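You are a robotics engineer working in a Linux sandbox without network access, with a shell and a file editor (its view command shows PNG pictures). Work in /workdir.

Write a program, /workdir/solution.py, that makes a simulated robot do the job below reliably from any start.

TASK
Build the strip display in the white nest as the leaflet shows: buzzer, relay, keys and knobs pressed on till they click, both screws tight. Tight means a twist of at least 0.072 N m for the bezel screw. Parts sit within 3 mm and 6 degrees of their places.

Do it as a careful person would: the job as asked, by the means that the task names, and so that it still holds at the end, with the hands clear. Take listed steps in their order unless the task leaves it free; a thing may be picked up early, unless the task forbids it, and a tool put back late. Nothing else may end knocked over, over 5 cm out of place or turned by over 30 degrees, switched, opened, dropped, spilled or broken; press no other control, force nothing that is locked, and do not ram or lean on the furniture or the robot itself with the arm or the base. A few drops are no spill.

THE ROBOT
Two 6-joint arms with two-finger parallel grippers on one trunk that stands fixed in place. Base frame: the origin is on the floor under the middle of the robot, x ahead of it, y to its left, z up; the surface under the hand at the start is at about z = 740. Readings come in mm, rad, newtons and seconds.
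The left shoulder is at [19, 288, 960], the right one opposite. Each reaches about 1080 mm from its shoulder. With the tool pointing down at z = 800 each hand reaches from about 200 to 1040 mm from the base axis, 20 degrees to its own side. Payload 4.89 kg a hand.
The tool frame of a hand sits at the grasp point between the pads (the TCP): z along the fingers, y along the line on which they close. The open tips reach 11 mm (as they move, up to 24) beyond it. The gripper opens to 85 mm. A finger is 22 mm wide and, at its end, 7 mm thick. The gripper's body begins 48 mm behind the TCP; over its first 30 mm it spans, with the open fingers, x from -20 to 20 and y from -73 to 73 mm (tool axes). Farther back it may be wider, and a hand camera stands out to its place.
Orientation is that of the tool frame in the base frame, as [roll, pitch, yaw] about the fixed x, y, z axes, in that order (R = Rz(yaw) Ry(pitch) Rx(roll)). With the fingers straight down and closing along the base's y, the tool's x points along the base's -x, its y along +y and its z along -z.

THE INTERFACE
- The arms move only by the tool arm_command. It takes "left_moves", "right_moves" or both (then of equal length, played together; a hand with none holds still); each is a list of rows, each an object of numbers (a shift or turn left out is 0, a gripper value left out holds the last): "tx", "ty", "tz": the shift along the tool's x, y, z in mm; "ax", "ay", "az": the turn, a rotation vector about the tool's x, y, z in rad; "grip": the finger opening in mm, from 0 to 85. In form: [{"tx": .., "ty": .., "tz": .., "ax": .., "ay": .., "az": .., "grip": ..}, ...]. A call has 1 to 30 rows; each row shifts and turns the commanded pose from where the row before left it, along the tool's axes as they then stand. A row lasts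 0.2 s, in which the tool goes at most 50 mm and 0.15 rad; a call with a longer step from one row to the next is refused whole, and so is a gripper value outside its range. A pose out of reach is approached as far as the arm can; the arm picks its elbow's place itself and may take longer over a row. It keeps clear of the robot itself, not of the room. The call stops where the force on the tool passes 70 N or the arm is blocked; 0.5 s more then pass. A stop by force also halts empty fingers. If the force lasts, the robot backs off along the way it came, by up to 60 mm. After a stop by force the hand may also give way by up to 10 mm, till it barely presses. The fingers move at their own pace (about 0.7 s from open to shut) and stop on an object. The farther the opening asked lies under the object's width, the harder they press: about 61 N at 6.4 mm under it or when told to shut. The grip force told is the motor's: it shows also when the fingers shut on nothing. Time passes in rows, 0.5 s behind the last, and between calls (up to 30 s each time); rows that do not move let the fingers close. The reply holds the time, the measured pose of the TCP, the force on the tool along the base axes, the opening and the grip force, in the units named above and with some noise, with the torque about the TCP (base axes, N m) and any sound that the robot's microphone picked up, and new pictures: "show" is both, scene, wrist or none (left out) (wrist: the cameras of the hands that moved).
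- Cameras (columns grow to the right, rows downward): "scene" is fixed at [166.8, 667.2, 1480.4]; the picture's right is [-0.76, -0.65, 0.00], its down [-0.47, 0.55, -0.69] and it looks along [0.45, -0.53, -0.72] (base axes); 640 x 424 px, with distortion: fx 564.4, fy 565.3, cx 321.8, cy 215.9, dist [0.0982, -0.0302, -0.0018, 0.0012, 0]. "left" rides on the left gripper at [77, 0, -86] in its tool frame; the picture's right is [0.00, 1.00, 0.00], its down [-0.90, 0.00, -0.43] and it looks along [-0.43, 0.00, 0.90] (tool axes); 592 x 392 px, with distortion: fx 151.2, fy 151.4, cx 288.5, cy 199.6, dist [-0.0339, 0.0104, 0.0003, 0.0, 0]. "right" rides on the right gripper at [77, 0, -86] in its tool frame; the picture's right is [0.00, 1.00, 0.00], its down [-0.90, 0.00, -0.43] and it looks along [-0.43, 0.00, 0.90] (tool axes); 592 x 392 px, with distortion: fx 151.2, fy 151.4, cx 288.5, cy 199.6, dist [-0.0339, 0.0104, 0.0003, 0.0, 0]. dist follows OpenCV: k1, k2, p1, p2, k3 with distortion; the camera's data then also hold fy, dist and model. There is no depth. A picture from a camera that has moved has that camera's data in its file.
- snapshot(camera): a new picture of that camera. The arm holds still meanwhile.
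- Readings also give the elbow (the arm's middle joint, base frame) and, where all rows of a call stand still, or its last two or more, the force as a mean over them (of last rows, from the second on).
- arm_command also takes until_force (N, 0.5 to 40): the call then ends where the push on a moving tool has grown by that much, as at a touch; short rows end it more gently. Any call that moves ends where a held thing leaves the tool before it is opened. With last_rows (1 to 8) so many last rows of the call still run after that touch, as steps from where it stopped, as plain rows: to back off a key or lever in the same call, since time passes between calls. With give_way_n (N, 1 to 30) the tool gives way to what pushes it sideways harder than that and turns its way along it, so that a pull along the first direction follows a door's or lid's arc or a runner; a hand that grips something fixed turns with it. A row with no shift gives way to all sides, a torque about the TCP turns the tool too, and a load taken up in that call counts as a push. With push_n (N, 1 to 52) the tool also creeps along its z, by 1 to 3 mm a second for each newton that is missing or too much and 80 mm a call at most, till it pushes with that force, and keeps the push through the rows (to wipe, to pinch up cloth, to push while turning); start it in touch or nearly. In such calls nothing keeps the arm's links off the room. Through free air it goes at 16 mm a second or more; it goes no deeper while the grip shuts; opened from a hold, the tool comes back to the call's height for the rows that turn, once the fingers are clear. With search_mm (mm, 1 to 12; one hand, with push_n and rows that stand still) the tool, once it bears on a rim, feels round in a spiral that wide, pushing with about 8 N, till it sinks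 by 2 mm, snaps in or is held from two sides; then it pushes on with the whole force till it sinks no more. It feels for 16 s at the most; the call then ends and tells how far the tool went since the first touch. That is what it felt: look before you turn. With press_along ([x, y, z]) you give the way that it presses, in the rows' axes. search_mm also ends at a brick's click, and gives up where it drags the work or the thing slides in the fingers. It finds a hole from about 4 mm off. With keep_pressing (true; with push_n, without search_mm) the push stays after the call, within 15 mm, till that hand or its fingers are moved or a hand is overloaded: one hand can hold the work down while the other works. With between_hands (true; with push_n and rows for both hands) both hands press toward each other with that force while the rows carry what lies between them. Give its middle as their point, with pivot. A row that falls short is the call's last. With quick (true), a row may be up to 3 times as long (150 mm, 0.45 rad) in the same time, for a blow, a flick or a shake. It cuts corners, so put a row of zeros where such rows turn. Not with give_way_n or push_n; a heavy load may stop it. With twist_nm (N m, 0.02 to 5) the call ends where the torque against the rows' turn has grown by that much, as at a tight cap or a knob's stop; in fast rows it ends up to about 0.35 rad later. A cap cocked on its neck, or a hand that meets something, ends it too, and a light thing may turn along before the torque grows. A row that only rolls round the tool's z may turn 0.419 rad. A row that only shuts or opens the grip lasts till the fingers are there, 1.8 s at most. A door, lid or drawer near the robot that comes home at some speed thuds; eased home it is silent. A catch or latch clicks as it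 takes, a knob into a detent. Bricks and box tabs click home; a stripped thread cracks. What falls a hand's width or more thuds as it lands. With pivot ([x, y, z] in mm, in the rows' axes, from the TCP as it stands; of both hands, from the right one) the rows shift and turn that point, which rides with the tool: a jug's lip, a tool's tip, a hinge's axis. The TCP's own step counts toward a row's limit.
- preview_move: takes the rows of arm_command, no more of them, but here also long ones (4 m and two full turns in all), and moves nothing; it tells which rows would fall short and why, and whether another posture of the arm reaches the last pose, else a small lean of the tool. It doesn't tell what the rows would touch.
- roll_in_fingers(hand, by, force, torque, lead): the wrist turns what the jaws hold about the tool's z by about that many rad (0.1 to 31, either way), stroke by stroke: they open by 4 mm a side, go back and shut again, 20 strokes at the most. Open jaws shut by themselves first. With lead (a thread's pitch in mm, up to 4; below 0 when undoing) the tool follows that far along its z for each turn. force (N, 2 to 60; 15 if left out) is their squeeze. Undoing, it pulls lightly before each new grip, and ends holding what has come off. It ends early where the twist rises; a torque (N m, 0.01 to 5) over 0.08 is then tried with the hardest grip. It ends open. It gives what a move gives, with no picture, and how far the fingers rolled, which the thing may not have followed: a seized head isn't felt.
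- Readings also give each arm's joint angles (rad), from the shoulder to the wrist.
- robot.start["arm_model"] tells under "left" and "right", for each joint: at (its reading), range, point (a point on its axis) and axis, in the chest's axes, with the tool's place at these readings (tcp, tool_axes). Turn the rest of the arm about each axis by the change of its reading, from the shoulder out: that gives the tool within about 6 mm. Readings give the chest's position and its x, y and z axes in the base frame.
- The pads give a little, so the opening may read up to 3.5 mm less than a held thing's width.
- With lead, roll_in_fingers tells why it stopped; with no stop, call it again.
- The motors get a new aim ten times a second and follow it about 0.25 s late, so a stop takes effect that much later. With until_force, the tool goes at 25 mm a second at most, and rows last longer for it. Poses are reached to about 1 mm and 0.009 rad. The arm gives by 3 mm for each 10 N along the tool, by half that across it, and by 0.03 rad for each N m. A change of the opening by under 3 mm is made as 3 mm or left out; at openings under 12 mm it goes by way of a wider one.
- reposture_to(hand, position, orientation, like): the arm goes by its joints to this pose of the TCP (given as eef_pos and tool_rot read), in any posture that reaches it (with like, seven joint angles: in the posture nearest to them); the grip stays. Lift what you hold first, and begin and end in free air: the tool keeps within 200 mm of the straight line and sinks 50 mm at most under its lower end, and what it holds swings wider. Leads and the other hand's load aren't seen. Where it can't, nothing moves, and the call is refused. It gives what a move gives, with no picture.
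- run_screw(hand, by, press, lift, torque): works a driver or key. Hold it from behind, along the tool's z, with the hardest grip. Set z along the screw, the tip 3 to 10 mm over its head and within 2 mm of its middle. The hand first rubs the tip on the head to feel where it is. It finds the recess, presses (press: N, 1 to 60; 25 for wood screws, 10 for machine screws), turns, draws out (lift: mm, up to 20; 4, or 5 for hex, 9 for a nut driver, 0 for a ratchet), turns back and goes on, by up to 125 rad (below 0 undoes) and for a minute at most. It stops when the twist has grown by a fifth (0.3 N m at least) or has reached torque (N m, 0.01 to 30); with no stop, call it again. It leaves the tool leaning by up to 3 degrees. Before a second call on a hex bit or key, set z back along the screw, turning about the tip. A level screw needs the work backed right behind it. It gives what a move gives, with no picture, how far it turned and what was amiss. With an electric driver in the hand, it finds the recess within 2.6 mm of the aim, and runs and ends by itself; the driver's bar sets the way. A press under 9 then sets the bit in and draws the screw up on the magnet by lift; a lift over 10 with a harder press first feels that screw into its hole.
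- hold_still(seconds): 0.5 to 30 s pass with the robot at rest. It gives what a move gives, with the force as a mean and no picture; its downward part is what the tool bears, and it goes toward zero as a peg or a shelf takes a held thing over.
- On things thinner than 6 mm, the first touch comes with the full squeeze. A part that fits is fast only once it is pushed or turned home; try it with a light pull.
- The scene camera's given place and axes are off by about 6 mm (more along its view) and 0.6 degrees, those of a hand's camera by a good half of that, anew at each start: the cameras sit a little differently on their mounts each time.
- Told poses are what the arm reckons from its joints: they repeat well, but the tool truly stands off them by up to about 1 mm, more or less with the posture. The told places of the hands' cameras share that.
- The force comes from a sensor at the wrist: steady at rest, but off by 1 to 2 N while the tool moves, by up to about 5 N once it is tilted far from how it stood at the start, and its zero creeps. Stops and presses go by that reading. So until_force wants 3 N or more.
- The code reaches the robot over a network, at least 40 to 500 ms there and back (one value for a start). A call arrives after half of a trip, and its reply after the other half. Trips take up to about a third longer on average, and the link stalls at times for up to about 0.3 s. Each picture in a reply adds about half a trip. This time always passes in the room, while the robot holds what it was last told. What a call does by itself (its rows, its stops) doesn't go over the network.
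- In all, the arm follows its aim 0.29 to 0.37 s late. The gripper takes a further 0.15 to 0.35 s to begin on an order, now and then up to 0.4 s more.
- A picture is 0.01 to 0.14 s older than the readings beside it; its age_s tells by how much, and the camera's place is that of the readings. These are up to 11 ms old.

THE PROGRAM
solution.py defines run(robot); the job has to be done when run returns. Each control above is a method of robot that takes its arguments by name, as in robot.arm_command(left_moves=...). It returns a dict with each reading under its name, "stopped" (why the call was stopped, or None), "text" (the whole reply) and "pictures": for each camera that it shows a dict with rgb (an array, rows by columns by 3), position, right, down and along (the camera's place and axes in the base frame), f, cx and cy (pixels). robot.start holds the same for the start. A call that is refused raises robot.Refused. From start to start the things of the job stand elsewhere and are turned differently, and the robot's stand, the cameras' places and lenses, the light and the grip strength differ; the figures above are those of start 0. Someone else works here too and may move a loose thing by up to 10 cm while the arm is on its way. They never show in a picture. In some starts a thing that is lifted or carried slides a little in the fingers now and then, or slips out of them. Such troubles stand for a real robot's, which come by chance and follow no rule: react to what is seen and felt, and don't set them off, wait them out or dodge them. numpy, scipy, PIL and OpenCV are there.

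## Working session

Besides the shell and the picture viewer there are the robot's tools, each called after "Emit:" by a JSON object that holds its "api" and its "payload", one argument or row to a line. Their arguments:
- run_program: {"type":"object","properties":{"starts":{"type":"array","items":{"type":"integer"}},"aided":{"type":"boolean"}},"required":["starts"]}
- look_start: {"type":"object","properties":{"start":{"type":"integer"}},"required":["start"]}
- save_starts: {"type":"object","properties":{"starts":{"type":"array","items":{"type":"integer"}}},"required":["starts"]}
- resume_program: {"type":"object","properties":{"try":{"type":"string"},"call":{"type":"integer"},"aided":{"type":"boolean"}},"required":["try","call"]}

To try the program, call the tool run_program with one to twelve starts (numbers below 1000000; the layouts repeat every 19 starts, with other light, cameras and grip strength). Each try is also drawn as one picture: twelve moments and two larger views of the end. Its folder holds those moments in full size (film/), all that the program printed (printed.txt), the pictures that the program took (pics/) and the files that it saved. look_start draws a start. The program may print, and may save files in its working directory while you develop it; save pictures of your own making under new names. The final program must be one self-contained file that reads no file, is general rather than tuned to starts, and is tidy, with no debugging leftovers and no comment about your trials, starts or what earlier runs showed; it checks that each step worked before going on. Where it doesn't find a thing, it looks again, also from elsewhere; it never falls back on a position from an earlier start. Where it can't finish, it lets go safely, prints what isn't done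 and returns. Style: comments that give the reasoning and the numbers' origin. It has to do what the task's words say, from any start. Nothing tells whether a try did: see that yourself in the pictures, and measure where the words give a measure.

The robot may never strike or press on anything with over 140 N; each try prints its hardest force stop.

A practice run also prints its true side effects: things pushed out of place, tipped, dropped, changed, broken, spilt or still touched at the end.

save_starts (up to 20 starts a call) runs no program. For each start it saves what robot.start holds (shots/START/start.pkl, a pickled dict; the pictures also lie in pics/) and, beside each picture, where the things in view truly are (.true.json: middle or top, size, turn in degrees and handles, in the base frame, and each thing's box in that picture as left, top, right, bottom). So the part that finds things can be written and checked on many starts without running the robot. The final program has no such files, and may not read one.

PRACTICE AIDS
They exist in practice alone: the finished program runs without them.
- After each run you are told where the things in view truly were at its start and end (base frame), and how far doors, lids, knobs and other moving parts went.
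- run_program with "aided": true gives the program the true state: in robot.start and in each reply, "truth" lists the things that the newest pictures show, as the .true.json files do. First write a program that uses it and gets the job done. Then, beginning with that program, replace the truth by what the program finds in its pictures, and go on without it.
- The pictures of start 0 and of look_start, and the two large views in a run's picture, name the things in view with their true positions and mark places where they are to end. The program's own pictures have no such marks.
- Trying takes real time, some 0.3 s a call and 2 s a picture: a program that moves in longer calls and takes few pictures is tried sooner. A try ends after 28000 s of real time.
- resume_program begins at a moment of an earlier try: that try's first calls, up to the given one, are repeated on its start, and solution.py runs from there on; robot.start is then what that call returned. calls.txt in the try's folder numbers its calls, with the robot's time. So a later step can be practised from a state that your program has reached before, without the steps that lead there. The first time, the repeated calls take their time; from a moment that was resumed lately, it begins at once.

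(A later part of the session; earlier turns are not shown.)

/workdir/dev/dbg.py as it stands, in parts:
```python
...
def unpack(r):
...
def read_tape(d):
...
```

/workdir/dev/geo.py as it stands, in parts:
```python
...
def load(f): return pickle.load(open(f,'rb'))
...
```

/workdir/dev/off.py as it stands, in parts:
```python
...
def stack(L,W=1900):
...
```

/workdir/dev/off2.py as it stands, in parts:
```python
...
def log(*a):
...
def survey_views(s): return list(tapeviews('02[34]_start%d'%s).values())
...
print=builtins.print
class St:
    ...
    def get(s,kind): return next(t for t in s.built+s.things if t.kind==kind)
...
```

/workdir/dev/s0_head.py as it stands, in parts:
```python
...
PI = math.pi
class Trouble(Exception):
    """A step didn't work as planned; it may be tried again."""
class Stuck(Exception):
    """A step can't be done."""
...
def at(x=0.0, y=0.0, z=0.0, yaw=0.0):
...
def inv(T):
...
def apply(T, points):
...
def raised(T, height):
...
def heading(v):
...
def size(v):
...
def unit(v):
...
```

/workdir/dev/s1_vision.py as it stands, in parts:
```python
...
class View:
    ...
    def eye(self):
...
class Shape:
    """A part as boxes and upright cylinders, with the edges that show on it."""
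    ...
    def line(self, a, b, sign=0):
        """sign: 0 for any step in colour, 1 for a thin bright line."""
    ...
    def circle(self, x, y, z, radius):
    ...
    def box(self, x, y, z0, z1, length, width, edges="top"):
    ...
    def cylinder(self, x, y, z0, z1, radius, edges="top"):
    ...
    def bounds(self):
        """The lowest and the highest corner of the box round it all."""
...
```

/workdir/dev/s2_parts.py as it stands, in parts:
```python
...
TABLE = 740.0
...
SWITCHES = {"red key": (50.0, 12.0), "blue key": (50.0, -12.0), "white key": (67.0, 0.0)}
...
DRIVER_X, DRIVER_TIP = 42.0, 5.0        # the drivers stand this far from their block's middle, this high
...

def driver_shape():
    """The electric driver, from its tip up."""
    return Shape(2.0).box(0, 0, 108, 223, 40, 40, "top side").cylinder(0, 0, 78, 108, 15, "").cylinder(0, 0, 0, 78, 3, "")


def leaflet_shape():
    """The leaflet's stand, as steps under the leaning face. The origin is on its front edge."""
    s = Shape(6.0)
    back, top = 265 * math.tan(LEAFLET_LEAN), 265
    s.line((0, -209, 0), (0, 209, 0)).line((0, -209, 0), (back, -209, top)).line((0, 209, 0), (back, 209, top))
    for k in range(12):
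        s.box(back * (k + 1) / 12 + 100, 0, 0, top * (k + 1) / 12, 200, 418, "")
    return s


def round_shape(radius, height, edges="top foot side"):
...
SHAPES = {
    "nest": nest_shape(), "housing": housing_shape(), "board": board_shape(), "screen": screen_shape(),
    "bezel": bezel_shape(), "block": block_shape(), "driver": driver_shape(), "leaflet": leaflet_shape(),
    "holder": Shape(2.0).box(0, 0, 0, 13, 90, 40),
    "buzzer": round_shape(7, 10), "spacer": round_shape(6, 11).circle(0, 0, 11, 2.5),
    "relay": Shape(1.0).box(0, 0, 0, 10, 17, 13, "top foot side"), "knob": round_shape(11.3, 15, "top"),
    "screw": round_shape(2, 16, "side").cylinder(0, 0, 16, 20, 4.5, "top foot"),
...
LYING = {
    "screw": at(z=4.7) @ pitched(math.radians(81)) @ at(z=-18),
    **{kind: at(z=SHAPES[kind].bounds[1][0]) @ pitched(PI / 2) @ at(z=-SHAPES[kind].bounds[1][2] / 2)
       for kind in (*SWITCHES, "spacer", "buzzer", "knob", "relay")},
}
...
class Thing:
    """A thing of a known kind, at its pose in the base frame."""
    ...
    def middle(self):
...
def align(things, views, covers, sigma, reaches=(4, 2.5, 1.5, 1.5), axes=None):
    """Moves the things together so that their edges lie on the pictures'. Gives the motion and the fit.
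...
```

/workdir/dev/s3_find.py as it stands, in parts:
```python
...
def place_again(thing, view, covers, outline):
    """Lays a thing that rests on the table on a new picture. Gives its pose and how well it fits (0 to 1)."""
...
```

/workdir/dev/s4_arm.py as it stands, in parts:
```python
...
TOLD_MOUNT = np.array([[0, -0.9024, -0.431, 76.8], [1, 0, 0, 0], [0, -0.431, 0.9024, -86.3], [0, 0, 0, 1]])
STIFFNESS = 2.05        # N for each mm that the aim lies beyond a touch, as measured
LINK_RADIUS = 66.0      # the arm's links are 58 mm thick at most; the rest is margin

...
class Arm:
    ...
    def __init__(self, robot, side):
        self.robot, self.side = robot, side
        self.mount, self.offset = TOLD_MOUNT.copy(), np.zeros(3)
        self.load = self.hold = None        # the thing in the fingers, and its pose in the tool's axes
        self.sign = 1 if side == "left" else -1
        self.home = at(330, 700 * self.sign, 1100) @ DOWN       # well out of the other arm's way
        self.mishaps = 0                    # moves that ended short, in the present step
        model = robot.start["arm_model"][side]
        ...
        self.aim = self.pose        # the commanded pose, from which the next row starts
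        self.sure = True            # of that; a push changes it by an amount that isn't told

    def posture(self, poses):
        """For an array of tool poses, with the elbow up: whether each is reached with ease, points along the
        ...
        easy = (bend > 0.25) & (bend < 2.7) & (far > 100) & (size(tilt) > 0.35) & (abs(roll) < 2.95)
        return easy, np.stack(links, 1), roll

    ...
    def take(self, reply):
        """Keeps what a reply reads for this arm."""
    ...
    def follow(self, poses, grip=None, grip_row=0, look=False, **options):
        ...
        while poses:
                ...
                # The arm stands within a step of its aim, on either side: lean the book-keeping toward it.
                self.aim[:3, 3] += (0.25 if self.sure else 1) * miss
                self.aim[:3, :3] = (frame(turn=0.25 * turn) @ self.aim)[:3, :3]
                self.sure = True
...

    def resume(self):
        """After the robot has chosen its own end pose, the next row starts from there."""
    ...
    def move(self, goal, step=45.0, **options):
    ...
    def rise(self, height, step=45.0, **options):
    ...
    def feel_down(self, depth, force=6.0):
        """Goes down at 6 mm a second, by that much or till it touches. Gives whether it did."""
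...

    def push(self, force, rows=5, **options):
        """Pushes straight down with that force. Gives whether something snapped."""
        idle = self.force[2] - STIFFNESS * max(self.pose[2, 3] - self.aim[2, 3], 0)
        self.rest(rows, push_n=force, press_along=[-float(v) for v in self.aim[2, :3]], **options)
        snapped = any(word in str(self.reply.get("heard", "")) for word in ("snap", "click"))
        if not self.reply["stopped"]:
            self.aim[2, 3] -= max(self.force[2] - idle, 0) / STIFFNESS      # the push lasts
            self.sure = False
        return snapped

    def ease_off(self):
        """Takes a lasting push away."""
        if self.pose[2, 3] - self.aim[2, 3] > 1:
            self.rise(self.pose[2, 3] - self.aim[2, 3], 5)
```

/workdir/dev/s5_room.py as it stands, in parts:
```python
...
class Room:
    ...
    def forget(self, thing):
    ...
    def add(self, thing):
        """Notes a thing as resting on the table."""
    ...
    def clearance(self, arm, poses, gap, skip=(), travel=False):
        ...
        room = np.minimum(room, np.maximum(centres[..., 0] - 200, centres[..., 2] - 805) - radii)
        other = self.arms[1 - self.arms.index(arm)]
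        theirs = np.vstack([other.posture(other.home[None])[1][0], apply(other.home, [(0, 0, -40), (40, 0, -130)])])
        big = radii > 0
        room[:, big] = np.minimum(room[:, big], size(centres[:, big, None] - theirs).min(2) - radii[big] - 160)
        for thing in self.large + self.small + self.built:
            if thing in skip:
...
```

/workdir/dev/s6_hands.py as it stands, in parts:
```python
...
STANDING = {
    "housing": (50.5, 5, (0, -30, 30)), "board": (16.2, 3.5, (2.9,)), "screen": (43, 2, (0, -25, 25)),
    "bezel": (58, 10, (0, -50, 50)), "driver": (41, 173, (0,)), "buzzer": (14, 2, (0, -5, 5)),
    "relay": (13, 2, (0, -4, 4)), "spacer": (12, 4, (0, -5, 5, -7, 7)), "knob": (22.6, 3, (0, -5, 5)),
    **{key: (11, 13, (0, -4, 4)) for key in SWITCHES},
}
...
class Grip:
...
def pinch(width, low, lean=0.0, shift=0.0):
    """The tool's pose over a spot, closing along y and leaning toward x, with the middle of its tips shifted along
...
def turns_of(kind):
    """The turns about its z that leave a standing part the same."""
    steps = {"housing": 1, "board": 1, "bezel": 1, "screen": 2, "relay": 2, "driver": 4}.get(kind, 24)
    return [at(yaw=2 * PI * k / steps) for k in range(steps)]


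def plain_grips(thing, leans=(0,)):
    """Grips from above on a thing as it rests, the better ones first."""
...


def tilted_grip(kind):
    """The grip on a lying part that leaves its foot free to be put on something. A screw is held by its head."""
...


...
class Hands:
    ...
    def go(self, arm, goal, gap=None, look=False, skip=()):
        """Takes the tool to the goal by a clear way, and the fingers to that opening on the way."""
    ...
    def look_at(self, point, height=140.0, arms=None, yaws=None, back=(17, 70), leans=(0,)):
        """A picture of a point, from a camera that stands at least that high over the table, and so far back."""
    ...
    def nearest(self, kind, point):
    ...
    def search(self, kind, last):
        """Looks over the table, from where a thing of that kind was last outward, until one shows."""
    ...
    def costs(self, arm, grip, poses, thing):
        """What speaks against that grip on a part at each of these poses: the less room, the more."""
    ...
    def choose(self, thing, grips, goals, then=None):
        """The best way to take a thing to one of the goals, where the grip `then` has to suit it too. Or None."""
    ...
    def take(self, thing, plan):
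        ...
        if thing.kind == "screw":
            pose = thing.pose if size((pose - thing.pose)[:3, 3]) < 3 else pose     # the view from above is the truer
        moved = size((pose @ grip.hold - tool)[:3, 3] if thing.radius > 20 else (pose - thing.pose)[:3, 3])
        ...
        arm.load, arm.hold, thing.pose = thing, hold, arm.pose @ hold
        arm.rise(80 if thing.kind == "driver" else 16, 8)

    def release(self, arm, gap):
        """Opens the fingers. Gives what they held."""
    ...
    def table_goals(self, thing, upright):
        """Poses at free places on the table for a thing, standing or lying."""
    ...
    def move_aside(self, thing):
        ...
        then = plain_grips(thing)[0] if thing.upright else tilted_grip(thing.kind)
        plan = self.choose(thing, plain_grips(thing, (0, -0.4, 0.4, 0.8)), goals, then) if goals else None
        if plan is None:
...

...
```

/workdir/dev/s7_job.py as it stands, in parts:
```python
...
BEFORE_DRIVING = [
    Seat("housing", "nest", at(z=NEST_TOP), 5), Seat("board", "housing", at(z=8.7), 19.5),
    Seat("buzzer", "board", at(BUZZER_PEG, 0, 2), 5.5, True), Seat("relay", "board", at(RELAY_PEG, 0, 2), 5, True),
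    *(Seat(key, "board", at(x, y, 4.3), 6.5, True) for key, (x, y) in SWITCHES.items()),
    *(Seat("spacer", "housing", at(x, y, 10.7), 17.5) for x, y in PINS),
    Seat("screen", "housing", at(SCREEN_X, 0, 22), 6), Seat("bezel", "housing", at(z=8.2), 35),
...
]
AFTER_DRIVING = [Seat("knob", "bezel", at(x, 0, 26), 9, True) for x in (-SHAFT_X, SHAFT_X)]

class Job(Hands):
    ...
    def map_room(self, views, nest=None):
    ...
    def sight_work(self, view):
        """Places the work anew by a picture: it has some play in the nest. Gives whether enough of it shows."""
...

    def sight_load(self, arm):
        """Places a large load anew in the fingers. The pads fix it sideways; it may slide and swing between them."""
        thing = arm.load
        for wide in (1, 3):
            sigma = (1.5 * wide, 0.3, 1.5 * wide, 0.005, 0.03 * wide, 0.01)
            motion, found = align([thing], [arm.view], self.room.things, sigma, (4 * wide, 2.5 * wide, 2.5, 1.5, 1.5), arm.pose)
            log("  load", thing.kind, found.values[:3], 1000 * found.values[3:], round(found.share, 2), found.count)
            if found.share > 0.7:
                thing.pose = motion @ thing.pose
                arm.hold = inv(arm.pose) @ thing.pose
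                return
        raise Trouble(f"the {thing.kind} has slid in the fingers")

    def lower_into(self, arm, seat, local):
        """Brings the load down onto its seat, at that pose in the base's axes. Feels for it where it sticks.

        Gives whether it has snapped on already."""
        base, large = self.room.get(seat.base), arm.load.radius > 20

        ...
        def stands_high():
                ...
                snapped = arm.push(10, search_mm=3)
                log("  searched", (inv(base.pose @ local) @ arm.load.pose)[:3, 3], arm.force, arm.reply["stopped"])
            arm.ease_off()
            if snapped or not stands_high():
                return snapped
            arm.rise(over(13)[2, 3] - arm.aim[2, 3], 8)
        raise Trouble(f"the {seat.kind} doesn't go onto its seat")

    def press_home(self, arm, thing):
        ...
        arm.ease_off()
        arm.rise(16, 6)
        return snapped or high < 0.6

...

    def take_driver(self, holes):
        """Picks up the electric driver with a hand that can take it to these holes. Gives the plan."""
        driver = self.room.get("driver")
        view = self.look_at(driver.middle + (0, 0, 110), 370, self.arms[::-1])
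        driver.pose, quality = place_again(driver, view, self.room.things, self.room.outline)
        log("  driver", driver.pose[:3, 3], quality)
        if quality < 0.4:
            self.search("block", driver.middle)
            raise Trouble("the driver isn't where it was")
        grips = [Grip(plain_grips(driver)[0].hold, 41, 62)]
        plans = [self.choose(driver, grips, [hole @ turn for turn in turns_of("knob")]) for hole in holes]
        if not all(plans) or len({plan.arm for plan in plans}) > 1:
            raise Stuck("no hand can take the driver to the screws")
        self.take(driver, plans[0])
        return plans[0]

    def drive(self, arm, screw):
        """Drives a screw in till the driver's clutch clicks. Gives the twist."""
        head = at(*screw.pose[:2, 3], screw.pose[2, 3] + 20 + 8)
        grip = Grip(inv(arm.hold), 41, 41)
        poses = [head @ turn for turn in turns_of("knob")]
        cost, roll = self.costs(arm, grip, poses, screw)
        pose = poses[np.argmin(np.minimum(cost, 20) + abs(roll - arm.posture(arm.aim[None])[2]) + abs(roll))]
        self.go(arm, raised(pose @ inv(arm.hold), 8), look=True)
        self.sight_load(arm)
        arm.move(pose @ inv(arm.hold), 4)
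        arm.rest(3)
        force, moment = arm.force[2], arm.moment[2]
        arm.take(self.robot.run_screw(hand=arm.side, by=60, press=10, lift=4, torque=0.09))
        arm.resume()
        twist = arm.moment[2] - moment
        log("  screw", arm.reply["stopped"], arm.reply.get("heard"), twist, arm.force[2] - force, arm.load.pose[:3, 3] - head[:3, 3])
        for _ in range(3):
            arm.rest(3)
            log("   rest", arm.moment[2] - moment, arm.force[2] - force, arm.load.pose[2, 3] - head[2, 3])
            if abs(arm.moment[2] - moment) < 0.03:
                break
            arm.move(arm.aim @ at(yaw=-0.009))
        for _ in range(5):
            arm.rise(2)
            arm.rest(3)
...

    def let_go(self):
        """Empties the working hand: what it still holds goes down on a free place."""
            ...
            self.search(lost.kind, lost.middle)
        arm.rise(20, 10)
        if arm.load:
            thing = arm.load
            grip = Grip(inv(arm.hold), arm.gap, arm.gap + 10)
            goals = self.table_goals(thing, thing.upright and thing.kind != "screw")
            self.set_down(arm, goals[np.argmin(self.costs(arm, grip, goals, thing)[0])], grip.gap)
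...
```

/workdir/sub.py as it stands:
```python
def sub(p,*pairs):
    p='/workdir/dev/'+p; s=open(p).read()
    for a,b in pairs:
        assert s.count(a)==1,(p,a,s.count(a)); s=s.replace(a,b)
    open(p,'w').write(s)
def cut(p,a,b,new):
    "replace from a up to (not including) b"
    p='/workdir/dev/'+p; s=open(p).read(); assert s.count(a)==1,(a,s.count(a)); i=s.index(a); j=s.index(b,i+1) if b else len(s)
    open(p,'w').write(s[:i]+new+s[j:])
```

View /workdir/tmp/o.png

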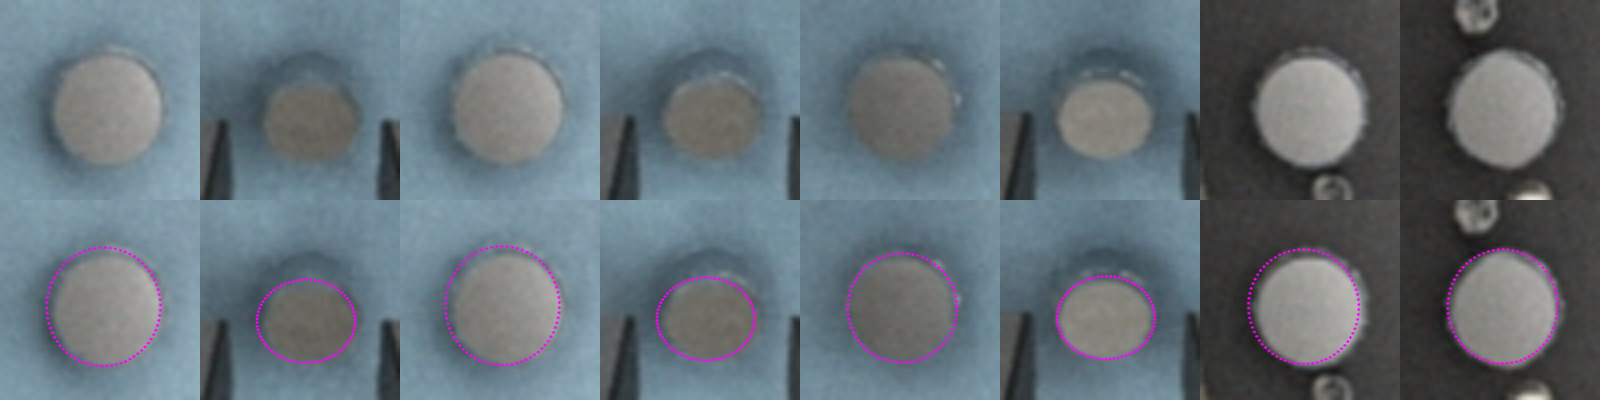

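```bash
cd /workdir; python3 - <<'E'
from sub import *
sub('s2_parts.py',('"knob": round_shape(11.3, 15, "top")','"knob": round_shape(11.3, 15, "").circle(0, 0, 15, 10.5)'))
cut('s2_parts.py','def driver_shape():','def leaflet_shape','''def driver_shape():
    """The electric driver, from its tip up. Its body is rounded; the black panels and the cross on top are sharp."""
    s = Shape(2.0).box(0, 0, 114, 221, 42, 42, "").cylinder(0, 0, 78, 114, 15, "").cylinder(0, 0, 0, 78, 3, "")
    for i in (-1, 1):
        s.line((i * 2, 0, 221.6), (i * 7, 0, 221.6), sign=1).line((0, i * 2, 221.6), (0, i * 7, 221.6), sign=1)
        for z in (118, 128.4, 191.7):
            s.line((i * 21.3, -13.1, z), (i * 21.3, 13.1, z))
        for y in (-13.1, 13.1):
            s.line((i * 21.3, y, 128.4), (i * 21.3, y, 191.7))
    return s


''')
sub('s4_arm.py',
("STIFFNESS = 2.05        # N for each mm that the aim lies beyond a touch, as measured\n",""),
("        self.sure = True            # of that; a push changes it by an amount that isn't told\n",""),
("""        return easy, np.stack(links, 1), roll""","""        # The other arm's shoulder and its home are in the way, too.
        easy &= (size((centre - self.shoulder * (1, -1, 1))[:, :2]) > 320) & (self.sign * centre[:, 1] > -420)
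        return easy, np.stack(links, 1), roll"""),
("""                self.aim[:3, 3] += (0.25 if self.sure else 1) * miss
""","""                self.aim[:3, 3] += (0.25 if size(miss) < 2 else 1) * miss
"""),
("                self.sure = True\n",""))
cut('s4_arm.py','    def push(self',None,'''    def push(self, force, rows=5, **options):
        """Pushes down with that force, and lets up again. Gives whether something snapped.

        Under a load the arm gives outward, by a fifth of what it gives upward; a push that leans toward the
        shoulder by as much comes out straight."""
        way = unit((self.shoulder - self.aim[:3, 3]) * (1, 1, 0)) * (0 if options else 0.18) - (0, 0, 1)
        self.rest(rows, push_n=force, press_along=[float(v) for v in way @ self.aim[:3, :3]], **options)
        snapped = any(word in str(self.reply.get("heard", "")) for word in ("snap", "click"))
        log("   push", force, snapped, self.force, round(self.pose[2, 3], 1), (self.reply["stopped"] or "")[30:90])
        if not self.reply["stopped"]:
            self.rise(6, 1.5, until_force=5)        # a stop by force sets the aim where the tool is
        return snapped


''')
sub('s5_room.py',("""        other = self.arms[1 - self.arms.index(arm)]
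        theirs = np.vstack([other.posture(other.home[None])[1][0], apply(other.home, [(0, 0, -40), (40, 0, -130)])])
        big = radii > 0
        room[:, big] = np.minimum(room[:, big], size(centres[:, big, None] - theirs).min(2) - radii[big] - 160)
""",""))
cut('s6_hands.py','def plain_grips(','def tilted_grip','''def plain_grips(thing, awkward=False):
    """Grips from above on a thing as it rests, the better ones first.

    The awkward ones lean or take a small part endwise; they serve only to move it to a better place."""
    extent = thing.shape.bounds[1] - thing.shape.bounds[0]
    if thing.upright:
        (width, low, shifts), rest, length = STANDING[thing.kind], np.eye(4), extent[0]
    else:
        width, low, shifts, rest, length = extent[1], 1.2, (0, -6, 6), LYING[thing.kind], extent[2]
    ways = [(at(shift), 0, width, 0.7 * (shift != shifts[0])) for shift in shifts]
    if awkward:
        ways += [(at(shifts[0]), lean, width, 4 * abs(lean)) for lean in (-0.4, 0.4, 0.8)]
        if thing.radius < 20 and length != extent[1]:
            endwise = at(apply(rest, np.mean(thing.shape.bounds, 0))[0], yaw=PI / 2)
            ways += [(endwise, lean, length, 2 + 4 * abs(lean)) for lean in (0, -0.4, 0.4, 0.8)]
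    yaws = (0,) if thing.upright and len(turns_of(thing.kind)) > 1 else (0, PI)
    # Leaning tips reach deepest at one corner, so that corner is brought to 3 mm from the part's middle.
    grips = [Grip(inv(rest) @ place @ at(yaw=yaw) @ pinch(span, low, lean, np.sign(lean) * (3 - 10.7 * math.cos(lean))),
                  span, span + spare, cost + 2 * (spare < 10))
             for place, lean, span, cost in ways for yaw in yaws for spare in (10, 5)]
    return sorted(grips, key=lambda grip: grip.cost)


''')
sub('s6_hands.py',("plain_grips(thing, (0, -0.4, 0.4, 0.8))","plain_grips(thing, True)"),
('"driver": (41, 173, (0,))','"driver": (42, 173, (0,))'),('"relay": 2, "driver": 4}','"relay": 2, "driver": 2}'),
("""(pose - thing.pose)[:3, 3]) < 3 else pose     # the view from above is the truer""","""(pose - thing.pose)[:3, 3]) < 5 else pose     # the view from above is the truer"""),
("""        thing.pose = arm.pose @ hold
""" if 0 else """        arm.rise(80 if thing.kind == "driver" else 16, 8)""","""        arm.rise(80 if thing.kind == "driver" else 16, 8)"""))
cut('s7_job.py',"    def sight_load(self","    def lower_into",'''    def sight_load(self, arm):
        """Places a large load anew in the fingers. The pads fix it sideways; it may slide down and swing."""
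        best, best_share = None, 0.65
        for slide in (0, 4, 8, 12):
            thing = Thing(arm.load.kind, raised(arm.load.pose, -slide))
            motion, found = align([thing], [arm.view], [], (1.5, 0.5, 2, 0.005, 0.03, 0.02), (3, 2.5, 1.5, 1.5), arm.pose)
            log("  load", thing.kind, slide, found.values[:3], 1000 * found.values[3:], round(found.share, 2), found.count)
            if found.share > best_share:
                best, best_share = motion @ thing.pose, found.share
            if best_share > 0.88:
                break
        if best is None:
            raise Trouble(f"the {arm.load.kind} has slid in the fingers")
        arm.load.pose, arm.hold = best, inv(arm.pose) @ best

''')
sub('s7_job.py',("""            arm.ease_off()
            if snapped or not stands_high():
                return snapped
""","""            if snapped or not stands_high():
                # Pushed harder than it is gripped, a part slides in the fingers.
                return snapped or (seat.snaps and arm.push(0.75 * arm.reply[arm.side + "_gripper_force"]))
"""),
("        Gives whether it has snapped on already.","        Gives whether it has snapped on."),
("""        arm.ease_off()
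        arm.rise(16, 6)
        return snapped or high < 0.6""","""        arm.rise(16, 6)
        return snapped or high < -0.1"""),
("""                log("  searched", (inv(base.pose @ local) @ arm.load.pose)[:3, 3], arm.force, arm.reply["stopped"])""","""                log("  searched", (inv(base.pose @ local) @ arm.load.pose)[:3, 3])"""),
('at(x, 0, 26), 9, True','at(x, 0, 25.4), 9.6, True'))
cut('s7_job.py',"    def take_driver(self","    def let_go",'''    def take_driver(self, holes):
        """Picks up the electric driver with a hand that can take it to these holes."""
        driver = self.room.get("driver")
        view = self.look_at(driver.middle + (0, 0, 110), 340, self.arms[::-1], back=(60,))
        driver.pose, quality = place_again(driver, view, self.room.things, self.room.outline)
        log("  driver", driver.pose[:3, 3], quality)
        if quality < 0.6:
            self.search("block", driver.middle)
            raise Trouble("the driver isn't where it was")
        grips = [Grip(plain_grips(driver)[0].hold, 42, 62)]
        plans = [self.choose(driver, grips, [hole @ turn for turn in turns_of("knob")]) for hole in holes]
        if not all(plans) or len({plan.arm for plan in plans}) > 1:
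            raise Stuck("no hand can take the driver to the screws")
        self.take(driver, plans[0])

    def aim_driver(self, arm, place, height):
        """Takes the driver, upright, to that height over a place, and places it anew in the fingers."""
        grip, poses = Grip(inv(arm.hold), 42, 42), [at(*place) @ turn for turn in turns_of("knob")]
        cost, roll = self.costs(arm, grip, [raised(pose, height) for pose in poses], arm.load)
        pose = poses[np.argmin(np.minimum(cost, 20) + abs(roll - arm.posture(arm.aim[None])[2]) + abs(roll) / 2)]
        self.go(arm, raised(pose, height) @ inv(arm.hold), look=True)
        self.sight_load(arm)
        return pose

    def drive(self, arm, screw):
        """Drives a screw in till the driver's clutch clicks. Gives the twist."""
        pose = self.aim_driver(arm, apply(screw.pose, (0, 0, 20)), 16)
        self.sight_work(arm.view)
        pose[:3, 3] = apply(screw.pose, (0, 0, 20))
        arm.move(raised(pose, 6) @ inv(arm.hold), 4)
        arm.rest(3)
        force, moment = arm.force[2], arm.moment[2]
        log("  aimed", arm.load.pose[:3, 3] - pose[:3, 3], arm.hold[:3, 3])
        arm.take(self.robot.run_screw(hand=arm.side, by=60, press=10, lift=4, torque=0.09))
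        arm.resume()
        twist = arm.moment[2] - moment
        log("  screw", arm.reply["stopped"], arm.reply.get("heard"), twist, arm.force[2] - force, arm.load.pose[:3, 3] - pose[:3, 3], arm.reply["clock"])
        for _ in range(3):
            arm.rest(3)
            log("   rest", arm.moment[2] - moment, arm.force[2] - force, arm.load.pose[2, 3] - pose[2, 3])
            if abs(arm.moment[2] - moment) < 0.03:
                break
            arm.move(arm.aim @ at(yaw=-0.009))
        for _ in range(5):
            arm.rise(2)
            arm.rest(3)
            log("   lift", arm.moment[2] - moment, arm.force[2] - force, arm.load.pose[2, 3] - pose[2, 3])
        arm.rise(15, 5, look=True)
        return twist

    def put_driver_back(self, arm):
        """Stands the driver in its hole in the block again, turned as it was."""
        block = self.room.get("block")

        def over(height):
            poses = [block.pose @ at(-DRIVER_X, 0, height) @ turn @ inv(arm.hold) for turn in turns_of("driver")]
            return poses[self.driver_turn]

        self.go(arm, over(84), look=True)
        self.sight_load(arm)
        block.pose, quality = place_again(block, arm.view, self.room.things, self.room.outline)
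        log("  block", block.pose[:3, 3], quality)
        arm.move(over(76), 4)
        if arm.feel_down(12):
            log("  on block", (inv(block.pose) @ arm.load.pose)[:3, 3])
            arm.push(6, search_mm=4)
        arm.move(over(DRIVER_TIP + 6), 4, until_force=8)
        arm.feel_down(10)
        log("  driver back", (inv(block.pose) @ arm.load.pose)[:3, 3], arm.force)
        if arm.load.pose[2, 3] > TABLE + DRIVER_TIP + 12:
            arm.rise(over(84)[2, 3] - arm.aim[2, 3], 8)
            raise Trouble("the driver doesn't go into its hole")
        self.room.add(self.release(arm, 62))

    def tighten(self):
        screws = [thing for thing in self.room.built if thing.kind == "screw"]
        self.take_driver([raised(screw.pose, 28) for screw in screws])
        arm = self.arm
        self.driver_turn = int(arm.load.pose[:3, 0] @ self.room.get("block").pose[:3, 0] < 0)
        for screw in screws:
            self.drive(arm, screw)
            screw.pose = raised(screw.pose, -5)
        self.put_driver_back(arm)

''')
sub('s7_job.py',("""        arm.rise(20, 10)
        if arm.load:
""","""        arm.rise(20, 10)
        if arm.load and arm.load.kind == "driver":
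            self.put_driver_back(arm)
        elif arm.load:
"""))
E
./mk2.sh; cat > tmp/plans.py <<'E'
"plans for all parts at the true places of all layouts"
exec(open('/workdir/dev/off2.py').read())
VERB=False
NAME={'rear housing':'housing','circuit board':'board','orange spacer':'spacer','screen module':'screen','front bezel':'bezel','round buzzer':'buzzer','yellow relay':'relay','red key cap':'red key','blue key cap':'blue key','white key cap':'white key','bezel screw':'screw','silver knob':'knob'}
class Rb: start=unpack(read_tape('029_start3')[0][2])
def setup(s):
    J=Job(Rb); J.search=lambda *a:None
    f='/workdir/tmp/room%d.pkl'%s
    if not os.path.exists(f):
        J.map_room(survey_views(s)); R=J.room; pickle.dump((R.outline,[(t.kind,t.pose) for t in R.large+R.built],[(t.kind,t.pose) for t in R.small]),open(f,'wb'))
    R=J.room; R.outline,big,small=pickle.load(open(f,'rb'))
    R.large=[Thing(*t) for t in big if t[0]!='nest']; R.built=[Thing(*t) for t in big if t[0]=='nest']; R.small=[]
    seen=[]
    for g in glob.glob('/workdir/shots/%d/pics/*.true.json'%s):
        d=json.load(open(g))
        for t in (d if isinstance(d,list) else next(v for v in d.values() if isinstance(v,list))):
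            k=NAME.get(t['name']); m=np.array(t['middle'])
            if k and SHAPES[k].bounds[1][0]<20 and not any(size(m-o)<3 for o in seen):
                seen.append(m); yaw=math.radians([v for kk,v in t.items() if 'turn' in kk][0])
                near=[p for kk,p in small if kk==k and size(p[:2,3]-m[:2])<25]
                if k in SWITCHES or k=='screw':
                    yaw=heading(near[0][:3,2]) if near else yaw
                    R.small.append(Thing(k,at(*m[:2],TABLE,yaw)@at(6*(k=='screw'))@LYING[k]))
                else: R.small.append(Thing(k,at(*m[:2],TABLE,yaw)))
    for k,p in small:
        if k=='knob' and not any(size(p[:2,3]-o[:2])<15 for o in seen): R.small.append(Thing(k,p))
    for a in J.arms: a.aim=a.home
    return J
if __name__=='__main__':
  for s in map(int,sys.argv[1:]):
    J=setup(s); R=J.room; out=[]
    for seat in BEFORE_DRIVING+AFTER_DRIVING:
        base=R.get(seat.base); goals=[base.pose@seat.pose@t for t in turns_of(seat.kind)]
        th=J.nearest(seat.kind,goals[0][:3,3]); how=''
        if th is None: out.append(seat.kind+':missing'); continue
        for flip in ((0,1) if not th.upright else (0,)):
            if flip: th.pose=th.pose@inv(LYING[th.kind])@at(-6*(th.kind=='screw'))@at(yaw=PI)@at(6*(th.kind=='screw'))@LYING[th.kind]
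            if th.upright: p=J.choose(th,plain_grips(th),goals)
            elif th.kind=='screw': p=J.choose(th,[tilted_grip('screw')],goals)
            else: p=J.choose(th,[tilted_grip(th.kind)],J.table_goals(th,True))
            if p is None:
                p=J.choose(th,plain_grips(th,True),J.table_goals(th,th.upright),plain_grips(th)[0] if th.upright else tilted_grip(th.kind))
                how+='m' if p else 'FAIL(%d,%d)'%tuple(th.middle[:2])
            elif p.cost>8: how+='%d'%p.cost
        if how: out.append(seat.kind+':'+how)
        R.forget(th); R.built.append(Thing(seat.kind,goals[0]))
        if seat.kind=='screw' and seat.pose[0,3]>0:
            d=R.get('driver'); ps=[J.choose(d,[Grip(plain_grips(d)[0].hold,42,62)],[raised(t.pose,28)@k for k in turns_of('knob')]) for t in R.built if t.kind=='screw']
            out.append('driver:'+''.join(p.arm.side[0] if p else 'FAIL' for p in ps))
    print(s,' '.join(out),flush=True)
E
(python3 tmp/plans.py 0 1 2 3 4 5 6 7 9 & python3 tmp/plans.py 10 11 12 13 14 15 16 17 18; wait) 2>&1 | tail -30
```

```text
Traceback (most recent call last):
  File "/workdir/tmp/plans.py", line 31, in <module>
    J=setup(s); R=J.room; out=[]
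  File "/workdir/tmp/plans.py", line 17, in setup
    k=NAME.get(t['name']); m=np.array(t['middle'])
                                      ~^^^^^^^^^^
KeyError: 'middle'
Traceback (most recent call last):
  File "/workdir/tmp/plans.py", line 31, in <module>
    J=setup(s); R=J.room; out=[]
  File "/workdir/tmp/plans.py", line 17, in setup
    k=NAME.get(t['name']); m=np.array(t['middle'])
                                      ~^^^^^^^^^^
KeyError: 'middle'
```

```bash
cd /workdir; wc -l dev/s*.py; ls dev tmp | head -120
```

```text
   96 dev/s0_head.py
  317 dev/s1_vision.py
  189 dev/s2_parts.py
  240 dev/s3_find.py
  169 dev/s4_arm.py
  127 dev/s5_room.py
  376 dev/s6_hands.py
  350 dev/s7_job.py
 1864 total
dev:
base0.py
dbg.py
geo.py
off.py
off2.py
p0_head.py
p1_vision.py
p2_parts.py
p3_arm.py
s0_head.py
s1_vision.py
s2_parts.py
s3_find.py
s4_arm.py
s5_room.py
s6_hands.py
s7_job.py
x1.py
x2.py
x3.py
x4.py
x5.py
x6.py
x7.py
x8.py
x9.py
xa.py
xlib.py

tmp:
a.png
a.py
a.txt
b.png
b.txt
cal.py
col.py
crops.py
drv.py
drv2.py
feat.pkl
g1.py
g2.py
g3.py
large.pkl
m0.pkl
m0.png
m1.pkl
m1.png
m2.png
mos.py
mounts0.pkl
nest.py
o.png
o2.png
parts.py
parts2.py
parts3.py
plans.py
pv.py
recal.py
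restate.py
room0.pkl
room10.pkl
rows.py
short.py
t1.py
t2.py
t3.py
t4.py
t5.py
t6.py
tab.py
v.py
v1.py
```

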